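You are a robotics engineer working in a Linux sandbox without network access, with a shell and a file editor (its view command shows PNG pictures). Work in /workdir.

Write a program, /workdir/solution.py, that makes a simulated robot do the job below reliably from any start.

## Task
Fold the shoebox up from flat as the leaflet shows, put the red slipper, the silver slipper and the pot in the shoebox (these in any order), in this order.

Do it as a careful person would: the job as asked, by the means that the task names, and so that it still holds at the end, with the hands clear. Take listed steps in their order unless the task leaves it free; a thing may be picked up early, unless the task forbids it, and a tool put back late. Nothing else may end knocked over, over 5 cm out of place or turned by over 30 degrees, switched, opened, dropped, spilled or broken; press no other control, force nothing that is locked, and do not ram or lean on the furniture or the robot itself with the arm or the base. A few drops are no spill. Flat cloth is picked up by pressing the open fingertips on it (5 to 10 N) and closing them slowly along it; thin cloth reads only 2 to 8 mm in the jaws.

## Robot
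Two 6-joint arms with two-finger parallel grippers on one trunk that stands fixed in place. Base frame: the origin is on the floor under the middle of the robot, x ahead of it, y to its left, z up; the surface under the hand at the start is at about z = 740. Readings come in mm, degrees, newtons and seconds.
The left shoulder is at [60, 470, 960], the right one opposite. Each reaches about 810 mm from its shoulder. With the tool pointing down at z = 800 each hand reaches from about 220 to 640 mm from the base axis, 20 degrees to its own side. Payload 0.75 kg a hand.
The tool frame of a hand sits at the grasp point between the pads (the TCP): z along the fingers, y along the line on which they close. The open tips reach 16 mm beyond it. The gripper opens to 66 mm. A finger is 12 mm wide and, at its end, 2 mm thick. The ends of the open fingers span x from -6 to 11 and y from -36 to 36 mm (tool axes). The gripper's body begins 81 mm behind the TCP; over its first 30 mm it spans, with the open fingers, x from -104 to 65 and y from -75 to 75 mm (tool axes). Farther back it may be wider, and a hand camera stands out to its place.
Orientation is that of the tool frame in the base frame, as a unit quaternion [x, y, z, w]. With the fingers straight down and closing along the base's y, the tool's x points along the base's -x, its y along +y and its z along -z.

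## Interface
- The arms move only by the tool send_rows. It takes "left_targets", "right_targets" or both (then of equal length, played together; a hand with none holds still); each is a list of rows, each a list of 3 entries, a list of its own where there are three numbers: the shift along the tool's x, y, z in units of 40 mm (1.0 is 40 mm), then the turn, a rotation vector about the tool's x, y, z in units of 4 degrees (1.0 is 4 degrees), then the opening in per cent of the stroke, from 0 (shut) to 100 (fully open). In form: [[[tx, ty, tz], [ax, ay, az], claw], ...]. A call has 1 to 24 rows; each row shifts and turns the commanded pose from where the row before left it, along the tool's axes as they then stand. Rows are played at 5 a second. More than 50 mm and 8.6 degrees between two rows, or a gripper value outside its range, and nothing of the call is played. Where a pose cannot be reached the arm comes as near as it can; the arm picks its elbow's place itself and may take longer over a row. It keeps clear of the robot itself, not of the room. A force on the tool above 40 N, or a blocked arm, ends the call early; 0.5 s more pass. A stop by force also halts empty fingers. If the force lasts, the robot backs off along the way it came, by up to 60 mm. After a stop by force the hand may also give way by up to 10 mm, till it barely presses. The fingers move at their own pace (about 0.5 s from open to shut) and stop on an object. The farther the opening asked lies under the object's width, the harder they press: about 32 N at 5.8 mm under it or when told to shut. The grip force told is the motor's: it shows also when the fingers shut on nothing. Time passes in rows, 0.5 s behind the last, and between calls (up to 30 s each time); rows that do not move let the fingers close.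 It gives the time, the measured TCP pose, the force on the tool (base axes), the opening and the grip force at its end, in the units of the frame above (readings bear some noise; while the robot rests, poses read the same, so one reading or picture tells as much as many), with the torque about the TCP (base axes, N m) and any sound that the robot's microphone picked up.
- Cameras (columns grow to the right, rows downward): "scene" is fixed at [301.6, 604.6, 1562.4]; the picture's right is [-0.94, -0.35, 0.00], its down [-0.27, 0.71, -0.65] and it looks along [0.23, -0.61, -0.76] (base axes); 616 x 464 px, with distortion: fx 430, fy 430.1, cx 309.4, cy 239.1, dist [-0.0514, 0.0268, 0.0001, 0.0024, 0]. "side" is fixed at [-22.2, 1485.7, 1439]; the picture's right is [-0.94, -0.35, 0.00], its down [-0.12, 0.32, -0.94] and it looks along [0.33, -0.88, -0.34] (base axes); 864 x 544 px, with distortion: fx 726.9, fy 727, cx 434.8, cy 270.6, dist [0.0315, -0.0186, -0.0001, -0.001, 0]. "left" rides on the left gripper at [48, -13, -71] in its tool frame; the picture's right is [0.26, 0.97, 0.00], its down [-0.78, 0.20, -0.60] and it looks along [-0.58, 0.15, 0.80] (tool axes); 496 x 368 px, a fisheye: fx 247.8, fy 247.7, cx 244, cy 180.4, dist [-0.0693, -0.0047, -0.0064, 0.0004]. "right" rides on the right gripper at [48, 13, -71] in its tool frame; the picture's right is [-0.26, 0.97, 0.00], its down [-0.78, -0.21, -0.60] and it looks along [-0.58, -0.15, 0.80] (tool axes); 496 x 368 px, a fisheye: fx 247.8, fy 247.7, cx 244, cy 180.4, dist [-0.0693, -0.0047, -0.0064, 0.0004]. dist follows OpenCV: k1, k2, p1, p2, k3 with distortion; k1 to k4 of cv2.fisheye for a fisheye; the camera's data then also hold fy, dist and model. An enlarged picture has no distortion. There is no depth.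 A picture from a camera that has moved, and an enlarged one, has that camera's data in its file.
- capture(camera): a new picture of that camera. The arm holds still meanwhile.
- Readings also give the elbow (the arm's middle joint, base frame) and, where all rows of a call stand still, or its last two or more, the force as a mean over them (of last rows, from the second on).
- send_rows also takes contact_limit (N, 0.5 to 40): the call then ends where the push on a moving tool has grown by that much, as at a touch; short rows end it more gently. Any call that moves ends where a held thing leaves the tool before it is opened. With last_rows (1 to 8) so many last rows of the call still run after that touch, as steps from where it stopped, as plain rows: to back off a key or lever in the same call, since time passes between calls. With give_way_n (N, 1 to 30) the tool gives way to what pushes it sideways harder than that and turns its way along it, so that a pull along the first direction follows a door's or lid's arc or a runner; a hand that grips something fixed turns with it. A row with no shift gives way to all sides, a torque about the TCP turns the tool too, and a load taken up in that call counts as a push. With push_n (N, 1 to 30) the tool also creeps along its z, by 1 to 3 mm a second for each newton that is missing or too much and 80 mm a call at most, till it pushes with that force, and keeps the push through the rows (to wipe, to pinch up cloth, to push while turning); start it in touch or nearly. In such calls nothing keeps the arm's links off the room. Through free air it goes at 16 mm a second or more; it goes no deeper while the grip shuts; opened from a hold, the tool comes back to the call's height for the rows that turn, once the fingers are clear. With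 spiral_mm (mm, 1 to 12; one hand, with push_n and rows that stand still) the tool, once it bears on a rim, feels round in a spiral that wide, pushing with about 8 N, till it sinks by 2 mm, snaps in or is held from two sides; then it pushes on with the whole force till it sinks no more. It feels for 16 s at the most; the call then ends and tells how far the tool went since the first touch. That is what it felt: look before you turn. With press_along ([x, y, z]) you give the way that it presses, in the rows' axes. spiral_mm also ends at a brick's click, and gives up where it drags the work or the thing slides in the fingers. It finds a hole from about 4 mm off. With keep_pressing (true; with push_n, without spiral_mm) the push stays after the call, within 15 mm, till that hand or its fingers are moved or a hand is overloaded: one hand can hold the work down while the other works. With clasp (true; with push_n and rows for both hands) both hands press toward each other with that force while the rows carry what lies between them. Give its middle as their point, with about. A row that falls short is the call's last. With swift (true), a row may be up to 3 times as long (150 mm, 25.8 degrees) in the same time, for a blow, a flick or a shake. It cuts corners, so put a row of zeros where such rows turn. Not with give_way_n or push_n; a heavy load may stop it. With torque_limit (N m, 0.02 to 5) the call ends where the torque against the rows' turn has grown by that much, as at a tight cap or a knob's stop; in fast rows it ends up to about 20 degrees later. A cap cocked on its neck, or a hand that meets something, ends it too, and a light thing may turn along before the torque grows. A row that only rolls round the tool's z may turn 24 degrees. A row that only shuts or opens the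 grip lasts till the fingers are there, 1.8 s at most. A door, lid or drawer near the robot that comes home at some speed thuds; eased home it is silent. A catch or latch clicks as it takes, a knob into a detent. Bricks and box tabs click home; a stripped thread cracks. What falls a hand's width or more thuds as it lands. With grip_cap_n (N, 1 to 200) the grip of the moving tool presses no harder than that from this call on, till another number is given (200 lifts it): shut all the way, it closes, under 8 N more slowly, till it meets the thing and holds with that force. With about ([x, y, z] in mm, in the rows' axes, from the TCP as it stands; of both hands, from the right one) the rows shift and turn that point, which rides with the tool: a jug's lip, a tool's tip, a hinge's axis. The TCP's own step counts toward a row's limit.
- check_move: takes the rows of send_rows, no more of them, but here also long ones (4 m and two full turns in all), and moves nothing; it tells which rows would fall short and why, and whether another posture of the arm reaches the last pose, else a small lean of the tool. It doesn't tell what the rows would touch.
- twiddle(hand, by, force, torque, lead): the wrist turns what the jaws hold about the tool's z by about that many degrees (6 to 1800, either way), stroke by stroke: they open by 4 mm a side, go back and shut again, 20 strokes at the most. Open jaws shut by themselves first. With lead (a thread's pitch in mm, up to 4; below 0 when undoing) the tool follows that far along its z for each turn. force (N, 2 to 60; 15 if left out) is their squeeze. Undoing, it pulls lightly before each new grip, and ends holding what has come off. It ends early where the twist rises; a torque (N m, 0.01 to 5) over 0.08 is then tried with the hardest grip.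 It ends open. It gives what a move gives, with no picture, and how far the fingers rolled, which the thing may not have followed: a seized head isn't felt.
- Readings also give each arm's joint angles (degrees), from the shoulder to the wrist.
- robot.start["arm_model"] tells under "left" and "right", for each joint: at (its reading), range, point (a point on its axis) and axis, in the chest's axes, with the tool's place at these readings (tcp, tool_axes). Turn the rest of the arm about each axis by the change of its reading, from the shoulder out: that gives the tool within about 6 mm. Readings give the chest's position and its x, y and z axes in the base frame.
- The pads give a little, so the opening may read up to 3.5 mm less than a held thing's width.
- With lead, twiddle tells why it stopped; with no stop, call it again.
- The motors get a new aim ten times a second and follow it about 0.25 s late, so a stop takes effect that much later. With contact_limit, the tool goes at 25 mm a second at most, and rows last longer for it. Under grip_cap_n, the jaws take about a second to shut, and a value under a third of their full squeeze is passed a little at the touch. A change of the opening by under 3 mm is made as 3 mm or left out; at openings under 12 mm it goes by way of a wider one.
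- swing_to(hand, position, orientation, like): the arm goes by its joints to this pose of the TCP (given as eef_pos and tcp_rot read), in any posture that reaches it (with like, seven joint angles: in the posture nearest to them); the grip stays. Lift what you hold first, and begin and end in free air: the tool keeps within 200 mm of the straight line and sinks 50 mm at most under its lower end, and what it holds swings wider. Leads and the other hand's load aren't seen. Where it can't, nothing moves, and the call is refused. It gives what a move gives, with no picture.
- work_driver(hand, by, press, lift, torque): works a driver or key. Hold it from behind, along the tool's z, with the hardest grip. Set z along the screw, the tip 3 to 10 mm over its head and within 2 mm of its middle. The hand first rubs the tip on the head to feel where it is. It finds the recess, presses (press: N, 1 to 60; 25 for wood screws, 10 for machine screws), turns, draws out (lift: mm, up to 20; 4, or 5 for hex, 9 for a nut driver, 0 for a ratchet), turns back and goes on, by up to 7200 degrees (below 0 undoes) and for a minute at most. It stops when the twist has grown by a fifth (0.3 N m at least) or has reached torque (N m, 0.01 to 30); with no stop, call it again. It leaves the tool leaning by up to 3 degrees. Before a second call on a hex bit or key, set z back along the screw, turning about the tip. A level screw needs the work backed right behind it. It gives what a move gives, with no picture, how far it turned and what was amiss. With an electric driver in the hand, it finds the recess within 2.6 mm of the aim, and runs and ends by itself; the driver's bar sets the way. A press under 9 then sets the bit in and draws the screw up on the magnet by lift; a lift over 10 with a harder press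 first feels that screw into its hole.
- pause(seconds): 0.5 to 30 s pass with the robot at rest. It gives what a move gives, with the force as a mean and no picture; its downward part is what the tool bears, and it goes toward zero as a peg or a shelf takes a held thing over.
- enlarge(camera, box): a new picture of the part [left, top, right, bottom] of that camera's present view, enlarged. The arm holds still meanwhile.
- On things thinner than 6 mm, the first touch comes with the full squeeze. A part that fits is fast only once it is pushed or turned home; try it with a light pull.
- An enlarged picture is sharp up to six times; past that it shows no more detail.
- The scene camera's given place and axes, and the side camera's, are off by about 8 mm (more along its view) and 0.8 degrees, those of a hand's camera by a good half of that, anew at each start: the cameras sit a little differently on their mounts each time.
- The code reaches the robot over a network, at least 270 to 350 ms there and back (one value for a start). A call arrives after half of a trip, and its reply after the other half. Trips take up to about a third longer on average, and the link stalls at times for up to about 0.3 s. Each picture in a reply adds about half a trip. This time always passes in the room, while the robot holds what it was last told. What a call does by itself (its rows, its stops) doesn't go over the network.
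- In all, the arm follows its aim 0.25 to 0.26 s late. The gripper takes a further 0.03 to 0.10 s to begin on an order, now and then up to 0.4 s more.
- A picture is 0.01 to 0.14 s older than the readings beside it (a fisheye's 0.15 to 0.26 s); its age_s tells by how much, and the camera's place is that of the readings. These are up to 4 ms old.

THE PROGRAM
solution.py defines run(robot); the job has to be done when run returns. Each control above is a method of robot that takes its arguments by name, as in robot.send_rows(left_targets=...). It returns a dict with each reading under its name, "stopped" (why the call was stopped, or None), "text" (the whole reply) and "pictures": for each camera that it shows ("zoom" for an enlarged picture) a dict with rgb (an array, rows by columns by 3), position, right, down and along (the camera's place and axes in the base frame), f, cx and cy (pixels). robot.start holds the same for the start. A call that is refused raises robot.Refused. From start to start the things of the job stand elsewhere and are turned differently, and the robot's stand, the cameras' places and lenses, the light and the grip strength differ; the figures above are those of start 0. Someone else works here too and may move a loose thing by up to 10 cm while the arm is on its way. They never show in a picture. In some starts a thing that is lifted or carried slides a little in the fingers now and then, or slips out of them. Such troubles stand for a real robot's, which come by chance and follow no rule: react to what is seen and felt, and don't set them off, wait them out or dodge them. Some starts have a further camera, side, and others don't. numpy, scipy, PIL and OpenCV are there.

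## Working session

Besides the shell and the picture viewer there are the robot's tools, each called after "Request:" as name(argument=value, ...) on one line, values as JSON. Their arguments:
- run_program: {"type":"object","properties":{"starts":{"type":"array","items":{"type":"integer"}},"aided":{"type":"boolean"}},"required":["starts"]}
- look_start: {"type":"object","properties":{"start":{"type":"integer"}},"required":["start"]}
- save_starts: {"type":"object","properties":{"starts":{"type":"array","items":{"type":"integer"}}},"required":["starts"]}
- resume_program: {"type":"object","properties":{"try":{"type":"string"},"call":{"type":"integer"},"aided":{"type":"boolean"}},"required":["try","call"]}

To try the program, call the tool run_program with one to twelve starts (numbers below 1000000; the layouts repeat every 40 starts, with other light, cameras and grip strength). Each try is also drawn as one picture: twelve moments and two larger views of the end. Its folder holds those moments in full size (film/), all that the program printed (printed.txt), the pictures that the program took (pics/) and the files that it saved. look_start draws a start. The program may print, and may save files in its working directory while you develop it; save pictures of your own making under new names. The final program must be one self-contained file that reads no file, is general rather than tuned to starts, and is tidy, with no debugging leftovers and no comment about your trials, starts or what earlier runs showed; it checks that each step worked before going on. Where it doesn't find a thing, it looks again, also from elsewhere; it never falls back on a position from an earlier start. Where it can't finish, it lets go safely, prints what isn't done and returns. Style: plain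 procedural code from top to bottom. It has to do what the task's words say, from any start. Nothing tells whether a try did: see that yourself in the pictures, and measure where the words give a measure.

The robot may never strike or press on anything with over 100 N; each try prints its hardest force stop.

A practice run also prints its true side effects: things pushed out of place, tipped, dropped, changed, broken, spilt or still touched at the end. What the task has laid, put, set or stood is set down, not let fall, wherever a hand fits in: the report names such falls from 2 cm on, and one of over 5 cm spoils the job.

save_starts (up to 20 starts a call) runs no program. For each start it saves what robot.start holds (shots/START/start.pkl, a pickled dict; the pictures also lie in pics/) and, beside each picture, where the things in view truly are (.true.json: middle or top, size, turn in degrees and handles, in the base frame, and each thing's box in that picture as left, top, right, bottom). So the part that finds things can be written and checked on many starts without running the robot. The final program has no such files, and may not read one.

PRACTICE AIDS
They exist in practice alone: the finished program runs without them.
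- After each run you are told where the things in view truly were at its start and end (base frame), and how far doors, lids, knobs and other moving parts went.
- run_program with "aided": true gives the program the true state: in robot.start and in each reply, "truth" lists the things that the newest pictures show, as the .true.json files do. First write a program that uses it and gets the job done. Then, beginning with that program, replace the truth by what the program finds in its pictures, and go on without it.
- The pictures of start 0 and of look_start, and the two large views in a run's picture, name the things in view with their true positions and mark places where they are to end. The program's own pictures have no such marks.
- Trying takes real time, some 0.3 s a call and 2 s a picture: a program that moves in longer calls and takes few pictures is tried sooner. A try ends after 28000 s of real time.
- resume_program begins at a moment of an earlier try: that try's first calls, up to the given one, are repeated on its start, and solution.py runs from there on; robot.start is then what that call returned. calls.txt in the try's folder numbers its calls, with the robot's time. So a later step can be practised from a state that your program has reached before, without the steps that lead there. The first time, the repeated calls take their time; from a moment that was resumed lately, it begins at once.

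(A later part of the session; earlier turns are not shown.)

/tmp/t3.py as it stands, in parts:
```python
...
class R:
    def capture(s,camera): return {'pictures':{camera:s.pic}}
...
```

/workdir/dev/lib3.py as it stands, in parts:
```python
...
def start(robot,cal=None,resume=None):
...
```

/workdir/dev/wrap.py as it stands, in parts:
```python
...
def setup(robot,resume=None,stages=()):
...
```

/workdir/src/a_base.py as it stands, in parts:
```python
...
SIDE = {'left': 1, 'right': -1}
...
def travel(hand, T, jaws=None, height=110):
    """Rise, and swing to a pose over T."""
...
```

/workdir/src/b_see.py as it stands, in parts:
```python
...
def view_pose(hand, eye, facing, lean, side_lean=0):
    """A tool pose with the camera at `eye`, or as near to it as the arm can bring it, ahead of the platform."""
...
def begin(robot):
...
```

View /tmp/a.png

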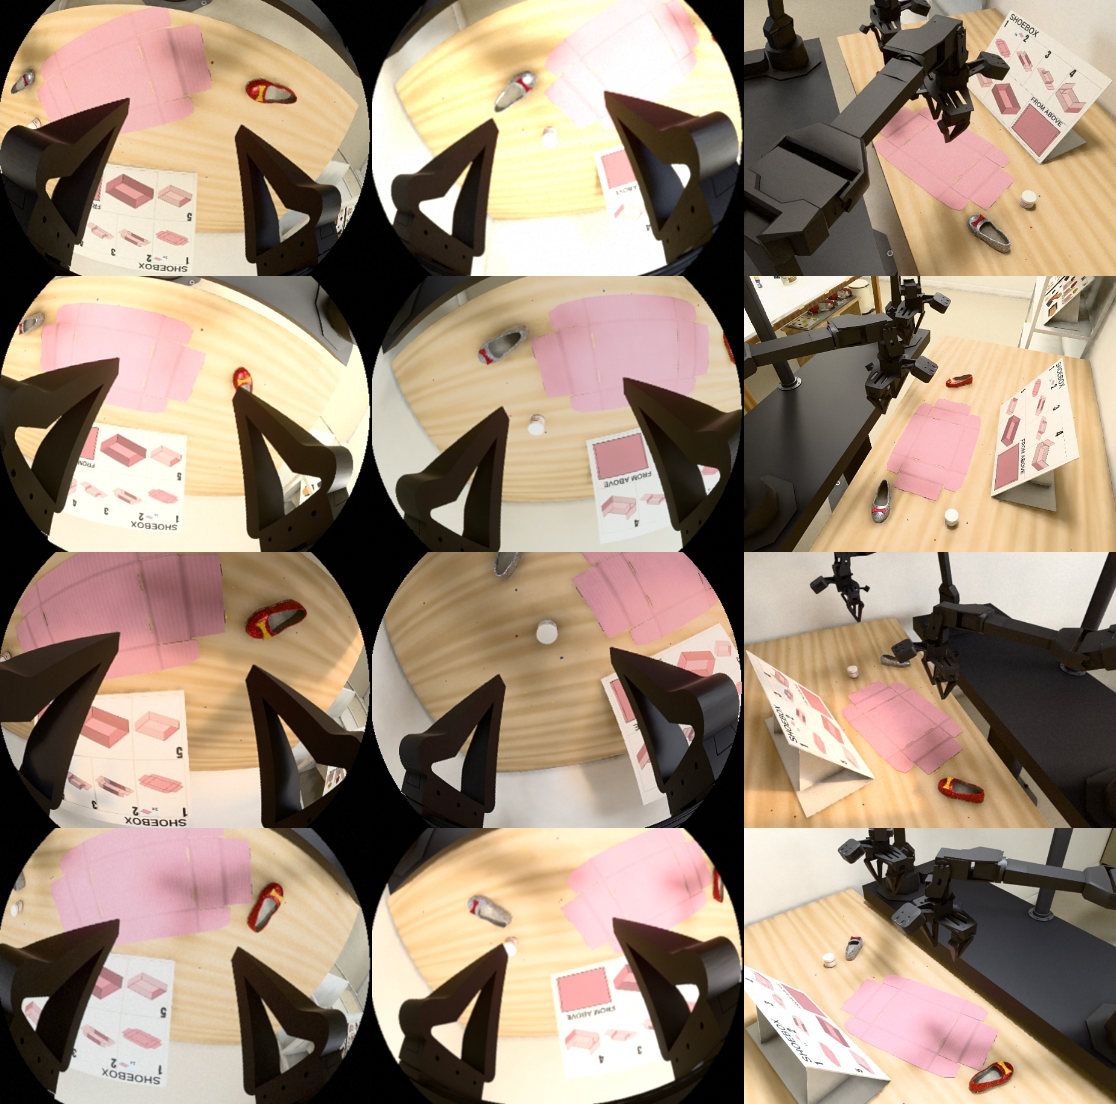

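Request:
save_starts(starts=[1000,1001,1002,1003,1004,1005,1006,1007,1008,1009,1010,1011,1012,1013,1014,1015,1016,1017,1018,1019])

```text
shots/1000: start.pkl, pics/000_scene.true.json, pics/000_right.true.json, pics/000_left.true.json, pics/000_side.true.json
shots/1001: start.pkl, pics/000_scene.true.json, pics/000_right.true.json, pics/000_left.true.json, pics/000_side.true.json
shots/1002: start.pkl, pics/000_scene.true.json, pics/000_right.true.json, pics/000_left.true.json, pics/000_side.true.json
shots/1003: start.pkl, pics/000_scene.true.json, pics/000_right.true.json, pics/000_left.true.json, pics/000_side.true.json
shots/1004: start.pkl, pics/000_scene.true.json, pics/000_right.true.json, pics/000_left.true.json, pics/000_side.true.json
shots/1005: start.pkl, pics/000_scene.true.json, pics/000_right.true.json, pics/000_left.true.json, pics/000_side.true.json
shots/1006: start.pkl, pics/000_scene.true.json, pics/000_right.true.json, pics/000_left.true.json, pics/000_side.true.json
shots/1007: start.pkl, pics/000_scene.true.json, pics/000_right.true.json, pics/000_left.true.json, pics/000_side.true.json
shots/1008: start.pkl, pics/000_scene.true.json, pics/000_right.true.json, pics/000_left.true.json, pics/000_side.true.json
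shots/1009: start.pkl, pics/000_scene.true.json, pics/000_right.true.json, pics/000_left.true.json, pics/000_side.true.json
shots/1010: start.pkl, pics/000_scene.true.json, pics/000_right.true.json, pics/000_left.true.json, pics/000_side.true.json
shots/1011: start.pkl, pics/000_scene.true.json, pics/000_right.true.json, pics/000_left.true.json, pics/000_side.true.json
shots/1012: start.pkl, pics/000_scene.true.json, pics/000_right.true.json, pics/000_left.true.json, pics/000_side.true.json
shots/1013: start.pkl, pics/000_scene.true.json, pics/000_right.true.json, pics/000_left.true.json, pics/000_side.true.json
shots/1014: start.pkl, pics/000_scene.true.json, pics/000_right.true.json, pics/000_left.true.json, pics/000_side.true.json
shots/1015: start.pkl, pics/000_scene.true.json, pics/000_right.true.json, pics/000_left.true.json, pics/000_side.true.json
shots/1016: start.pkl, pics/000_scene.true.json, pics/000_right.true.json, pics/000_left.true.json, pics/000_side.true.json
shots/1017: start.pkl, pics/000_scene.true.json, pics/000_right.true.json, pics/000_left.true.json, pics/000_side.true.json
shots/1018: start.pkl, pics/000_scene.true.json, pics/000_right.true.json, pics/000_left.true.json, pics/000_side.true.json
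shots/1019: start.pkl, pics/000_scene.true.json, pics/000_right.true.json, pics/000_left.true.json, pics/000_side.true.json
```

Request:
save_starts(starts=[1020,1021,1022,1023,1024,1025,1026,1027,1028,1029,1030,1031,1032,1033,1034,1035,1036,1037,1038,1039])

```text
shots/1020: start.pkl, pics/000_scene.true.json, pics/000_right.true.json, pics/000_left.true.json, pics/000_side.true.json
shots/1021: start.pkl, pics/000_scene.true.json, pics/000_right.true.json, pics/000_left.true.json, pics/000_side.true.json
shots/1022: start.pkl, pics/000_scene.true.json, pics/000_right.true.json, pics/000_left.true.json, pics/000_side.true.json
shots/1023: start.pkl, pics/000_scene.true.json, pics/000_right.true.json, pics/000_left.true.json, pics/000_side.true.json
shots/1024: start.pkl, pics/000_scene.true.json, pics/000_right.true.json, pics/000_left.true.json, pics/000_side.true.json
shots/1025: start.pkl, pics/000_scene.true.json, pics/000_right.true.json, pics/000_left.true.json, pics/000_side.true.json
shots/1026: start.pkl, pics/000_scene.true.json, pics/000_right.true.json, pics/000_left.true.json, pics/000_side.true.json
shots/1027: start.pkl, pics/000_scene.true.json, pics/000_right.true.json, pics/000_left.true.json, pics/000_side.true.json
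shots/1028: start.pkl, pics/000_scene.true.json, pics/000_right.true.json, pics/000_left.true.json, pics/000_side.true.json
shots/1029: start.pkl, pics/000_scene.true.json, pics/000_right.true.json, pics/000_left.true.json, pics/000_side.true.json
shots/1030: start.pkl, pics/000_scene.true.json, pics/000_right.true.json, pics/000_left.true.json, pics/000_side.true.json
shots/1031: start.pkl, pics/000_scene.true.json, pics/000_right.true.json, pics/000_left.true.json, pics/000_side.true.json
shots/1032: start.pkl, pics/000_scene.true.json, pics/000_right.true.json, pics/000_left.true.json, pics/000_side.true.json
shots/1033: start.pkl, pics/000_scene.true.json, pics/000_right.true.json, pics/000_left.true.json, pics/000_side.true.json
shots/1034: start.pkl, pics/000_scene.true.json, pics/000_right.true.json, pics/000_left.true.json, pics/000_side.true.json
shots/1035: start.pkl, pics/000_scene.true.json, pics/000_right.true.json, pics/000_left.true.json, pics/000_side.true.json
shots/1036: start.pkl, pics/000_scene.true.json, pics/000_right.true.json, pics/000_left.true.json, pics/000_side.true.json
shots/1037: start.pkl, pics/000_scene.true.json, pics/000_right.true.json, pics/000_left.true.json, pics/000_side.true.json
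shots/1038: start.pkl, pics/000_scene.true.json, pics/000_right.true.json, pics/000_left.true.json, pics/000_side.true.json
shots/1039: start.pkl, pics/000_scene.true.json, pics/000_right.true.json, pics/000_left.true.json, pics/000_side.true.json
```

Request:
save_starts(starts=[1040,1041,1042,1043,1044,1045,1046,1047,1048,1049,1050,1051,1052,1053,1054,1055,1056,1057,1058,1059])

```text
shots/1040: start.pkl, pics/000_scene.true.json, pics/000_right.true.json, pics/000_left.true.json, pics/000_side.true.json
shots/1041: start.pkl, pics/000_scene.true.json, pics/000_right.true.json, pics/000_left.true.json, pics/000_side.true.json
shots/1042: start.pkl, pics/000_scene.true.json, pics/000_right.true.json, pics/000_left.true.json, pics/000_side.true.json
shots/1043: start.pkl, pics/000_scene.true.json, pics/000_right.true.json, pics/000_left.true.json, pics/000_side.true.json
shots/1044: start.pkl, pics/000_scene.true.json, pics/000_right.true.json, pics/000_left.true.json, pics/000_side.true.json
shots/1045: start.pkl, pics/000_scene.true.json, pics/000_right.true.json, pics/000_left.true.json, pics/000_side.true.json
shots/1046: start.pkl, pics/000_scene.true.json, pics/000_right.true.json, pics/000_left.true.json, pics/000_side.true.json
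shots/1047: start.pkl, pics/000_scene.true.json, pics/000_right.true.json, pics/000_left.true.json, pics/000_side.true.json
shots/1048: start.pkl, pics/000_scene.true.json, pics/000_right.true.json, pics/000_left.true.json, pics/000_side.true.json
shots/1049: start.pkl, pics/000_scene.true.json, pics/000_right.true.json, pics/000_left.true.json, pics/000_side.true.json
shots/1050: start.pkl, pics/000_scene.true.json, pics/000_right.true.json, pics/000_left.true.json, pics/000_side.true.json
shots/1051: start.pkl, pics/000_scene.true.json, pics/000_right.true.json, pics/000_left.true.json, pics/000_side.true.json
shots/1052: start.pkl, pics/000_scene.true.json, pics/000_right.true.json, pics/000_left.true.json, pics/000_side.true.json
shots/1053: start.pkl, pics/000_scene.true.json, pics/000_right.true.json, pics/000_left.true.json, pics/000_side.true.json
shots/1054: start.pkl, pics/000_scene.true.json, pics/000_right.true.json, pics/000_left.true.json, pics/000_side.true.json
shots/1055: start.pkl, pics/000_scene.true.json, pics/000_right.true.json, pics/000_left.true.json, pics/000_side.true.json
shots/1056: start.pkl, pics/000_scene.true.json, pics/000_right.true.json, pics/000_left.true.json, pics/000_side.true.json
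shots/1057: start.pkl, pics/000_scene.true.json, pics/000_right.true.json, pics/000_left.true.json, pics/000_side.true.json
shots/1058: start.pkl, pics/000_scene.true.json, pics/000_right.true.json, pics/000_left.true.json, pics/000_side.true.json
shots/1059: start.pkl, pics/000_scene.true.json, pics/000_right.true.json, pics/000_left.true.json, pics/000_side.true.json
```

Request:
save_starts(starts=[1060,1061,1062,1063,1064,1065,1066,1067,1068,1069,1070,1071,1072,1073,1074,1075,1076,1077,1078,1079])

```text
shots/1060: start.pkl, pics/000_scene.true.json, pics/000_right.true.json, pics/000_left.true.json, pics/000_side.true.json
shots/1061: start.pkl, pics/000_scene.true.json, pics/000_right.true.json, pics/000_left.true.json, pics/000_side.true.json
shots/1062: start.pkl, pics/000_scene.true.json, pics/000_right.true.json, pics/000_left.true.json, pics/000_side.true.json
shots/1063: start.pkl, pics/000_scene.true.json, pics/000_right.true.json, pics/000_left.true.json, pics/000_side.true.json
shots/1064: start.pkl, pics/000_scene.true.json, pics/000_right.true.json, pics/000_left.true.json, pics/000_side.true.json
shots/1065: start.pkl, pics/000_scene.true.json, pics/000_right.true.json, pics/000_left.true.json, pics/000_side.true.json
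shots/1066: start.pkl, pics/000_scene.true.json, pics/000_right.true.json, pics/000_left.true.json, pics/000_side.true.json
shots/1067: start.pkl, pics/000_scene.true.json, pics/000_right.true.json, pics/000_left.true.json, pics/000_side.true.json
shots/1068: start.pkl, pics/000_scene.true.json, pics/000_right.true.json, pics/000_left.true.json, pics/000_side.true.json
shots/1069: start.pkl, pics/000_scene.true.json, pics/000_right.true.json, pics/000_left.true.json, pics/000_side.true.json
shots/1070: start.pkl, pics/000_scene.true.json, pics/000_right.true.json, pics/000_left.true.json, pics/000_side.true.json
shots/1071: start.pkl, pics/000_scene.true.json, pics/000_right.true.json, pics/000_left.true.json, pics/000_side.true.json
shots/1072: start.pkl, pics/000_scene.true.json, pics/000_right.true.json, pics/000_left.true.json, pics/000_side.true.json
shots/1073: start.pkl, pics/000_scene.true.json, pics/000_right.true.json, pics/000_left.true.json, pics/000_side.true.json
shots/1074: start.pkl, pics/000_scene.true.json, pics/000_right.true.json, pics/000_left.true.json, pics/000_side.true.json
shots/1075: start.pkl, pics/000_scene.true.json, pics/000_right.true.json, pics/000_left.true.json, pics/000_side.true.json
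shots/1076: start.pkl, pics/000_scene.true.json, pics/000_right.true.json, pics/000_left.true.json, pics/000_side.true.json
shots/1077: start.pkl, pics/000_scene.true.json, pics/000_right.true.json, pics/000_left.true.json, pics/000_side.true.json
shots/1078: start.pkl, pics/000_scene.true.json, pics/000_right.true.json, pics/000_left.true.json, pics/000_side.true.json
shots/1079: start.pkl, pics/000_scene.true.json, pics/000_right.true.json, pics/000_left.true.json, pics/000_side.true.json
```

```bash
cd /workdir; cat > /tmp/t6.py <<'EOF'
import cv2,numpy as np,glob,os
R=[]
dirs=glob.glob('shots/*')+[d for d in glob.glob('runs/0[45]*_start*') if int(d.split('start')[1])>=40]
seen=set()
for d in dirs:
    n=int(d.split('start')[-1].split('/')[-1])
    if n in seen: continue
    seen.add(n)
    for c in ('left','right'):
        f=f'{d}/pics/000_{c}.png'
        if not os.path.exists(f): continue
        im=cv2.imread(f)[40:260,190:300].reshape(-1,3).astype(float)
        im=im[im[:,2]>0.5*np.percentile(im[:,2],90)]
        R.append((np.median(im[:,1]),np.median(im[:,2]),np.median(im[:,0]),n,c,f))
R.sort()
print(len(R)); print('dark',[(int(r[0]),r[3],r[4]) for r in R[:8]]); print('bright',[(int(r[0]),r[3],r[4]) for r in R[::-1][:16]])
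print(np.percentile([r[0] for r in R],[1,5,25,50,75,95,99]))
ims=[]
for r in R[:6]+R[::-1][:12]:
    im=cv2.resize(cv2.imread(r[5]),(310,230)); cv2.putText(im,f'{r[3]}{r[4][0]}',(2,14),0,.5,(0,255,0),1); ims.append(im)
cv2.imwrite('/tmp/a.png',np.vstack([np.hstack(ims[i:i+6]) for i in range(0,18,6)]))
EOF
python /tmp/t6.py
```

```text
308
dark [(129, 1015, 'right'), (134, 34, 'right'), (134, 19, 'left'), (134, 1024, 'left'), (141, 1031, 'left'), (144, 1079, 'left'), (144, 1024, 'right'), (148, 14, 'left')]
bright [(252, 88, 'right'), (252, 33, 'right'), (244, 1076, 'left'), (234, 1064, 'left'), (234, 36, 'right'), (228, 1074, 'left'), (228, 79, 'left'), (224, 1019, 'left'), (223, 60, 'right'), (220, 0, 'left'), (219, 1000, 'right'), (219, 1012, 'right'), (218, 9, 'right'), (218, 68, 'left'), (218, 1067, 'right'), (216, 49, 'left')]
[134.49 154.   173.   186.   196.25 216.   234.  ]
```

View /tmp/a.png

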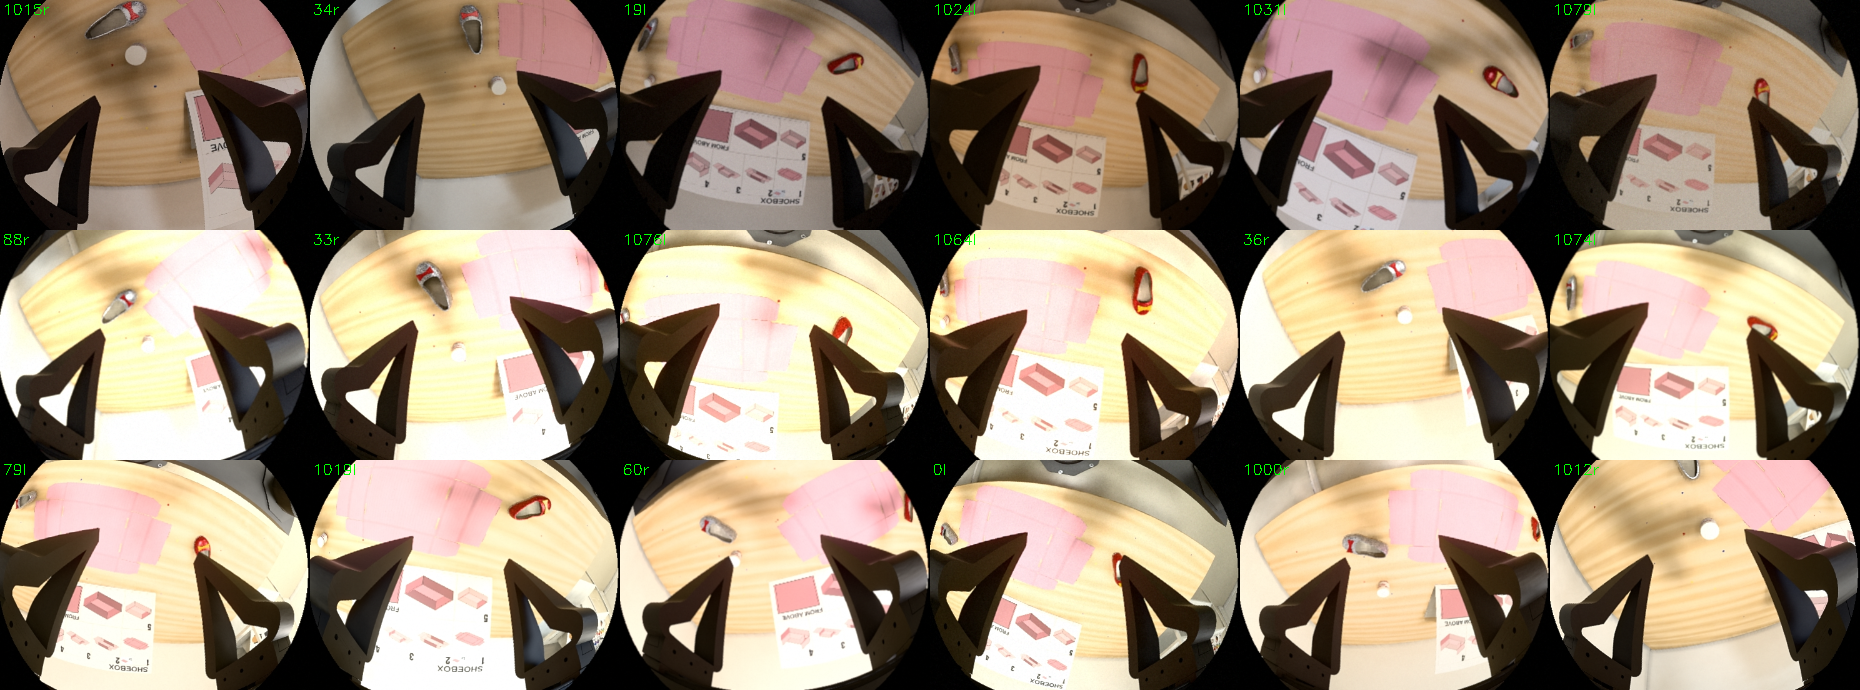

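```bash
cd /workdir; cat dev/sol_dev.py; cat > solution.py <<'EOF'
import sys; sys.path.insert(0,'/workdir/dev')
import wrap, numpy as np, cv2
def run(robot):
    m,spy=wrap.setup(robot)
    m.begin(spy)
    ims=[]
    def add(p,t):
        im=cv2.resize(p['rgb'],(310,230)).copy(); cv2.putText(im,t,(2,14),0,.5,(0,160,0),1); ims.append(im)
    m.travel('right',m.view_pose('right',np.array([480.,-280,m.TABLE+250]),-45,15),m.OPEN)
    add(robot.capture(camera='right')['pictures']['right'],'first')
    robot.pause(seconds=10)
    add(robot.capture(camera='right')['pictures']['right'],'later')
    add(robot.enlarge(camera='right',box=[150,30,350,180])['pictures']['zoom'],'zoom')
    for facing in (90,45,0,-45,-90,-135):
        m.travel('right',m.view_pose('right',np.array([480.,-280,m.TABLE+250]),facing,15),m.OPEN)
        add(robot.capture(camera='right')['pictures']['right'],f'facing {facing}')
    for h in (130,180,330):
        m.travel('right',m.view_pose('right',np.array([480.,-280,m.TABLE+h+60]),-45,15),m.OPEN)
        add(robot.capture(camera='right')['pictures']['right'],f'h {h+60}')
    cv2.imwrite('expo.png',np.vstack([np.hstack(ims[i:i+6]) for i in (0,6)])[...,::-1])
EOF
```

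```text
import sys; sys.path.insert(0,'/workdir/dev')
import wrap, watch
def run(robot):
    m,spy=wrap.setup(robot,stages=('calibrate','set_aside','drag_box','do_step','put_in'))
    watch.watch(m,spy)
    m.run(spy)
```

Request:
run_program(starts=[88,33], aided=true)

```text
start 88: the program ran to its end; ended at 38 s after 25 calls; force stops 0; side effects: none; picture: runs/059_start88/film.png
truly, at the start (base frame, mm): shoebox middle [434.0, -37.0, 741.0], turned -63.0 degrees; red slipper middle [361.0, 325.0, 758.0], turned 12.0 degrees; shoebox inside top [438.0, -35.0, 742.0], turned -63.0 degrees; silver slipper middle [445.0, -330.0, 758.0], turned -157.0 degrees; pot middle [583.0, -286.0, 759.0], turned -98.0 degrees; shoebox left inner wall middle [346.0, 138.0, 741.0], turned to 0.0 degrees (shut 90.0, open 0.0); shoebox left wall top middle [360.0, 111.0, 741.0], turned to 0.0 degrees (shut 90.0, open 0.0); shoebox left outer wall middle [374.0, 83.0, 741.0], turned to 0.0 degrees (shut 90.0, open 0.0); shoebox left front ear middle [280.0, 40.0, 741.0], turned to 0.0 degrees (shut 90.0, open 0.0); shoebox left back ear middle [464.0, 132.0, 741.0], turned to 0.0 degrees (shut 90.0, open 0.0); shoebox right front ear middle [404.0, -206.0, 741.0], turned to 0.0 degrees (shut 90.0, open 0.0); shoebox front wall middle [341.0, -84.0, 741.0], turned to 0.0 degrees (shut 90.0, open 0.0); shoebox right outer wall middle [495.0, -157.0, 741.0], turned to 0.0 degrees (shut 90.0, open 0.0); shoebox right wall top middle [509.0, -185.0, 741.0], turned to 0.0 degrees (shut 90.0, open 0.0); shoebox right inner wall middle [522.0, -212.0, 741.0], turned to 0.0 degrees (shut 90.0, open 0.0); shoebox back wall middle [528.0, 10.0, 741.0], turned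 to 0.0 degrees (shut 90.0, open 0.0)
truly, at the end (base frame, mm): shoebox middle [434.0, -37.0, 741.0], turned -63.0 degrees; red slipper middle [361.0, 325.0, 758.0], turned 12.0 degrees; shoebox inside top [438.0, -35.0, 742.0], turned -63.0 degrees; silver slipper middle [445.0, -330.0, 758.0], turned -157.0 degrees; pot middle [583.0, -286.0, 759.0], turned -98.0 degrees; shoebox right inner wall middle [522.0, -212.0, 741.0], turned to 0.0 degrees (shut 90.0, open 0.0); shoebox right wall top middle [509.0, -185.0, 741.0], turned to 0.0 degrees (shut 90.0, open 0.0); shoebox right front ear middle [404.0, -206.0, 741.0], turned to 0.0 degrees (shut 90.0, open 0.0); shoebox left inner wall middle [346.0, 138.0, 741.0], turned to 0.0 degrees (shut 90.0, open 0.0); shoebox right outer wall middle [495.0, -157.0, 741.0], turned to 0.0 degrees (shut 90.0, open 0.0); shoebox left wall top middle [360.0, 111.0, 741.0], turned to 0.0 degrees (shut 90.0, open 0.0); shoebox left back ear middle [464.0, 132.0, 741.0], turned to 0.0 degrees (shut 90.0, open 0.0); shoebox right back ear middle [588.0, -114.0, 741.0], turned to 0.0 degrees (shut 90.0, open 0.0); shoebox left outer wall middle [374.0, 83.0, 741.0], turned to 0.0 degrees (shut 90.0, open 0.0); shoebox front wall middle [341.0, -84.0, 741.0], turned to 0.0 degrees (shut 90.0, open 0.0); shoebox left front ear middle [280.0, 40.0, 741.0], turned to 0.0 degrees (shut 90.0, open 0.0)
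truly, parts that move: shoebox left inner wall turns from 90 (shut) to 0 (open) degrees: 0 at the start, 0 to 0 on the way, 0 at the end; shoebox left wall top turns from 90 (shut) to 0 (open) degrees: 0 at the start, 0 to 0 on the way, 0 at the end; shoebox left outer wall turns from 90 (shut) to 0 (open) degrees: 0 at the start, 0 to 0 on the way, 0 at the end; shoebox left front ear turns from 90 (shut) to 0 (open) degrees: 0 at the start, 0 to 0 on the way, 0 at the end; shoebox left back ear turns from 90 (shut) to 0 (open) degrees: 0 at the start, 0 to 0 on the way, 0 at the end; shoebox right front ear turns from 90 (shut) to 0 (open) degrees: 0 at the start, 0 to 0 on the way, 0 at the end; shoebox front wall turns from 90 (shut) to 0 (open) degrees: 0 at the start, 0 to 0 on the way, 0 at the end; shoebox right outer wall turns from 90 (shut) to 0 (open) degrees: 0 at the start, 0 to 0 on the way, 0 at the end

start 33: the program ran to its end; ended at 39 s after 25 calls; force stops 0; side effects: none; picture: runs/059_start33/film.png
truly, at the start (base frame, mm): shoebox middle [410.0, -52.0, 741.0], turned -84.0 degrees; red slipper middle [387.0, 236.0, 758.0], turned -94.0 degrees; shoebox inside top [414.0, -52.0, 742.0], turned -84.0 degrees; silver slipper middle [392.0, -346.0, 758.0], turned -74.0 degrees; pot middle [575.0, -335.0, 759.0], turned -74.0 degrees; shoebox left outer wall middle [396.0, 82.0, 741.0], turned to 0.0 degrees (shut 90.0, open 0.0); shoebox right inner wall middle [429.0, -247.0, 741.0], turned to 0.0 degrees (shut 90.0, open 0.0); shoebox left wall top middle [393.0, 112.0, 741.0], turned to 0.0 degrees (shut 90.0, open 0.0); shoebox left front ear middle [293.0, 74.0, 741.0], turned to 0.0 degrees (shut 90.0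, open 0.0); shoebox left inner wall middle [390.0, 142.0, 741.0], turned to 0.0 degrees (shut 90.0, open 0.0); shoebox right wall top middle [426.0, -217.0, 741.0], turned to 0.0 degrees (shut 90.0, open 0.0); shoebox right front ear middle [321.0, -200.0, 741.0], turned to 0.0 degrees (shut 90.0, open 0.0); shoebox right outer wall middle [423.0, -186.0, 741.0], turned to 0.0 degrees (shut 90.0, open 0.0); shoebox left back ear middle [498.0, 95.0, 741.0], turned to 0.0 degrees (shut 90.0, open 0.0); shoebox front wall middle [306.0, -63.0, 741.0], turned to 0.0 degrees (shut 90.0, open 0.0); shoebox right back ear middle [526.0, -179.0, 741.0], turned to 0.0 degrees (shut 90.0, open 0.0)
truly, at the end (base frame, mm): shoebox middle [410.0, -52.0, 741.0], turned -84.0 degrees; red slipper middle [387.0, 236.0, 758.0], turned -94.0 degrees; shoebox inside top [414.0, -52.0, 742.0], turned -84.0 degrees; silver slipper middle [392.0, -346.0, 758.0], turned -74.0 degrees; pot middle [575.0, -335.0, 759.0], turned -74.0 degrees; shoebox right inner wall middle [429.0, -247.0, 741.0], turned to 0.0 degrees (shut 90.0, open 0.0); shoebox right wall top middle [426.0, -217.0, 741.0], turned to 0.0 degrees (shut 90.0, open 0.0); shoebox right back ear middle [526.0, -179.0, 741.0], turned to 0.0 degrees (shut 90.0, open 0.0); shoebox right outer wall middle [423.0, -186.0, 741.0], turned to 0.0 degrees (shut 90.0, open 0.0); shoebox left inner wall middle [390.0, 142.0, 741.0], turned to 0.0 degrees (shut 90.0, open 0.0); shoebox left wall top middle [393.0, 112.0, 741.0], turned to 0.0 degrees (shut 90.0, open 0.0); shoebox right front ear middle [321.0, -200.0, 741.0], turned to 0.0 degrees (shut 90.0, open 0.0); shoebox left outer wall middle [396.0, 82.0, 741.0], turned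 to 0.0 degrees (shut 90.0, open 0.0); shoebox left front ear middle [293.0, 74.0, 741.0], turned to 0.0 degrees (shut 90.0, open 0.0); shoebox left back ear middle [498.0, 95.0, 741.0], turned to 0.0 degrees (shut 90.0, open 0.0); shoebox back wall middle [514.0, -42.0, 741.0], turned to -0.0 degrees (shut 90.0, open 0.0)
truly, parts that move: shoebox left outer wall turns from 90 (shut) to 0 (open) degrees: 0 at the start, 0 to 0 on the way, 0 at the end; shoebox right inner wall turns from 90 (shut) to 0 (open) degrees: 0 at the start, 0 to 0 on the way, 0 at the end; shoebox left wall top turns from 90 (shut) to 0 (open) degrees: 0 at the start, 0 to 0 on the way, 0 at the end; shoebox left front ear turns from 90 (shut) to 0 (open) degrees: 0 at the start, 0 to 0 on the way, 0 at the end; shoebox left inner wall turns from 90 (shut) to 0 (open) degrees: 0 at the start, 0 to 0 on the way, 0 at the end; shoebox right wall top turns from 90 (shut) to 0 (open) degrees: 0 at the start, 0 to 0 on the way, 0 at the end; shoebox right front ear turns from 90 (shut) to 0 (open) degrees: 0 at the start, 0 to 0 on the way, 0 at the end; shoebox right outer wall turns from 90 (shut) to 0 (open) degrees: 0 at the start, 0 to 0 on the way, 0 at the end
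```

```bash
cd /workdir; cp dev/sol_051.py solution.py; python -c "
import cv2,numpy as np,glob
cv2.imwrite('/tmp/a.png',np.vstack([cv2.imread(f) for f in sorted(glob.glob('runs/055*/expo.png'))]))"
```

```text
Traceback (most recent call last):
  File "<string>", line 3, in <module>
    cv2.imwrite('/tmp/a.png',np.vstack([cv2.imread(f) for f in sorted(glob.glob('runs/055*/expo.png'))]))
                             ~~~~~~~~~^^^^^^^^^^^^^^^^^^^^^^^^^^^^^^^^^^^^^^^^^^^^^^^^^^^^^^^^^^^^^^^^^^
ValueError: need at least one array to concatenate
```

View /tmp/a.png

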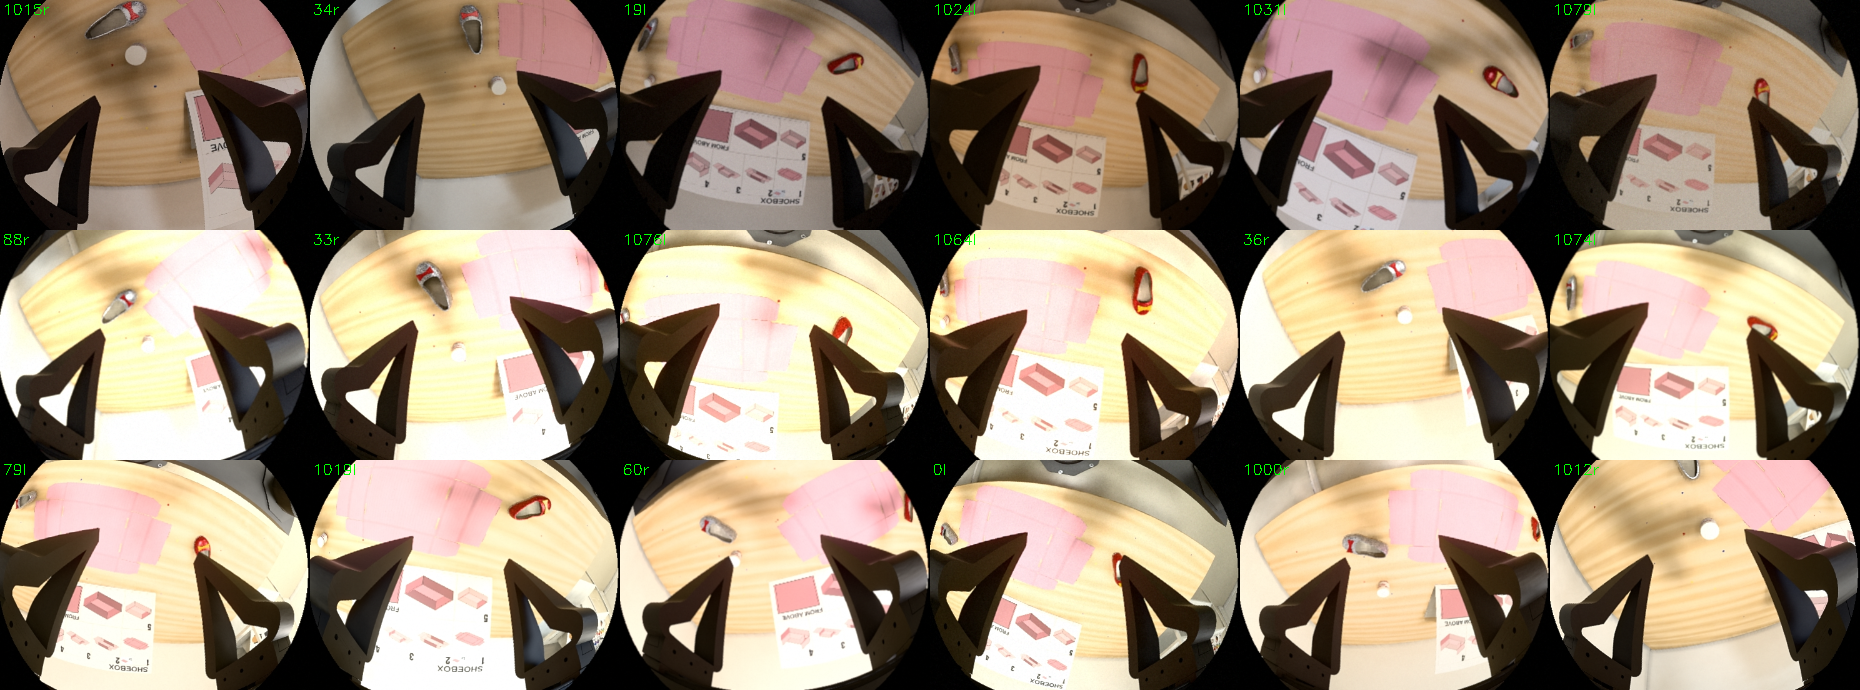

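```bash
cd /workdir; python -c "
import cv2,numpy as np,glob
cv2.imwrite('/tmp/a.png',np.vstack([cv2.imread(f) for f in sorted(glob.glob('runs/059*/expo.png'))]))"
```

```text
(no output)
```

View /tmp/a.png

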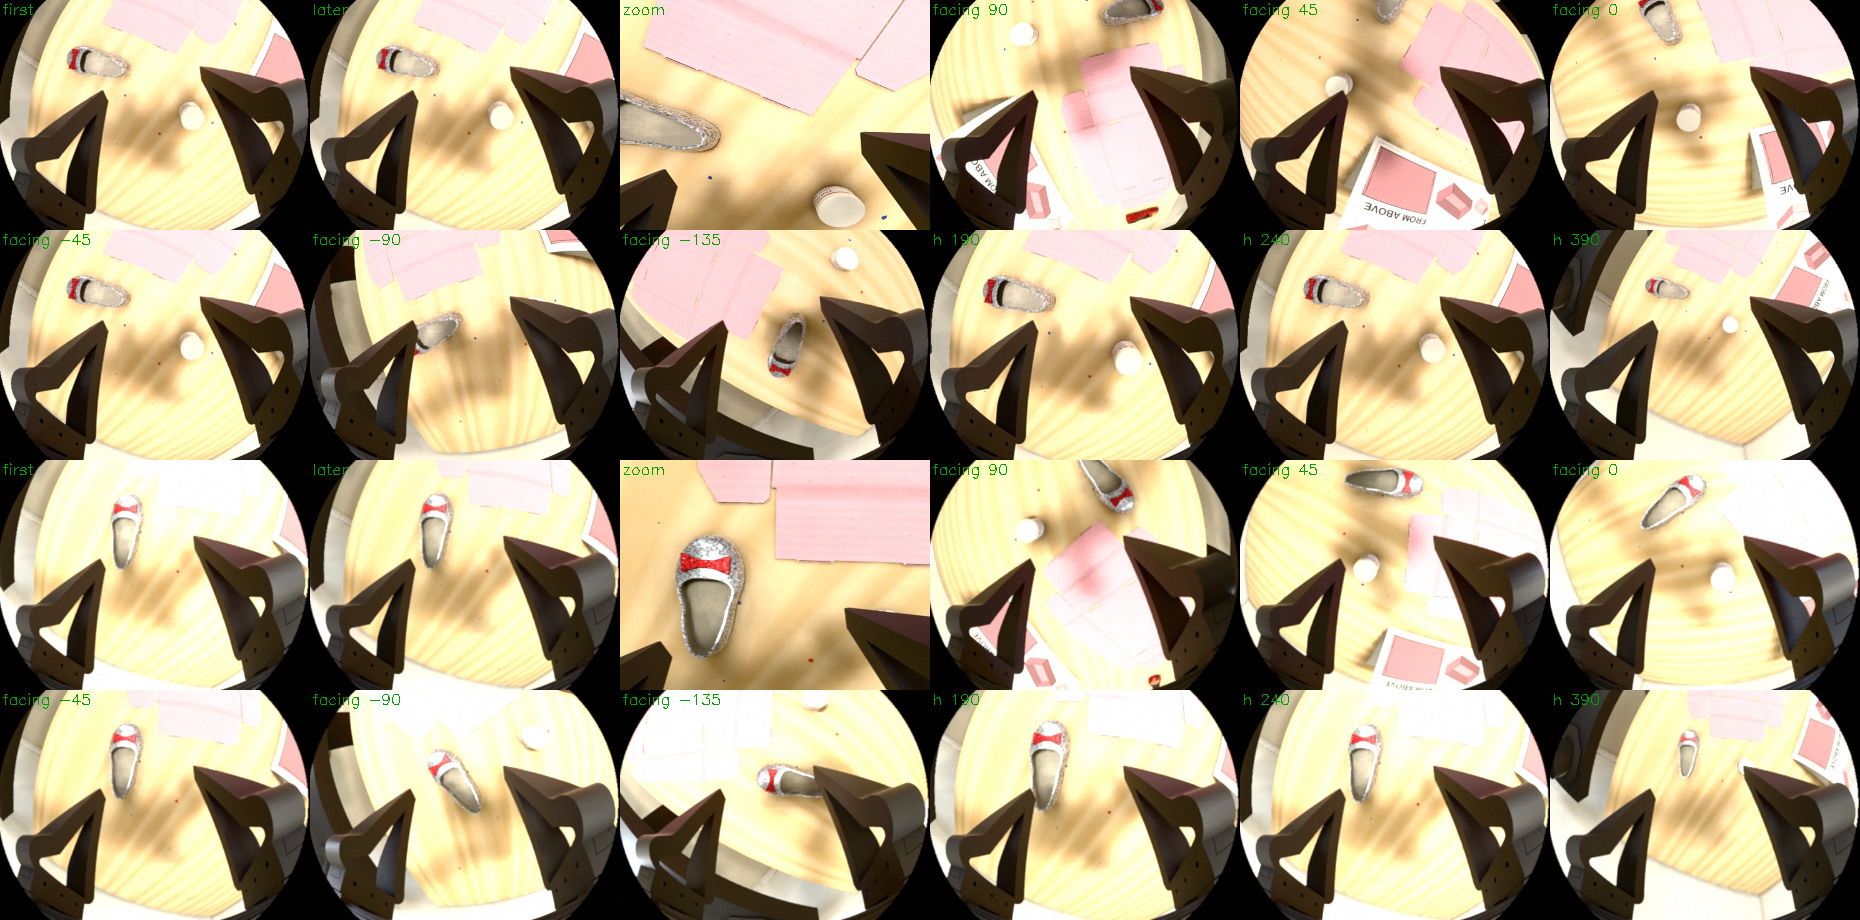

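```bash
cd /workdir; cat > solution.py <<'EOF'
import sys; sys.path.insert(0,'/workdir/dev')
import wrap, numpy as np, cv2, pickle
def run(robot):
    m,spy=wrap.setup(robot)
    m.begin(spy)
    out=[]
    b={h:np.median(robot.start['pictures'][h]['rgb'][40:200,190:300,1]) for h in m.HANDS}
    h=max(b,key=b.get); s=m.SIDE[h]
    m.travel(h,m.view_pose(h,np.array([430.,200*s,m.TABLE+270]),60*s,15),m.OPEN)
    for k in range(3): out.append(('cap',robot.capture(camera=h)['pictures'][h]))
    for box in ([0,0,496,368],[50,0,446,294],[100,0,400,220],[100,0,400,220],[150,30,350,180],[200,60,280,120],[20,200,180,320],[180,0,320,368],[60,0,440,160]):
        try: out.append((str(box),robot.enlarge(camera=h,box=box)['pictures']['zoom']))
        except robot.Refused as e: print(box,e)
    pickle.dump(out,open('zooms.pkl','wb'))
EOF
```

```text
(no output)
```

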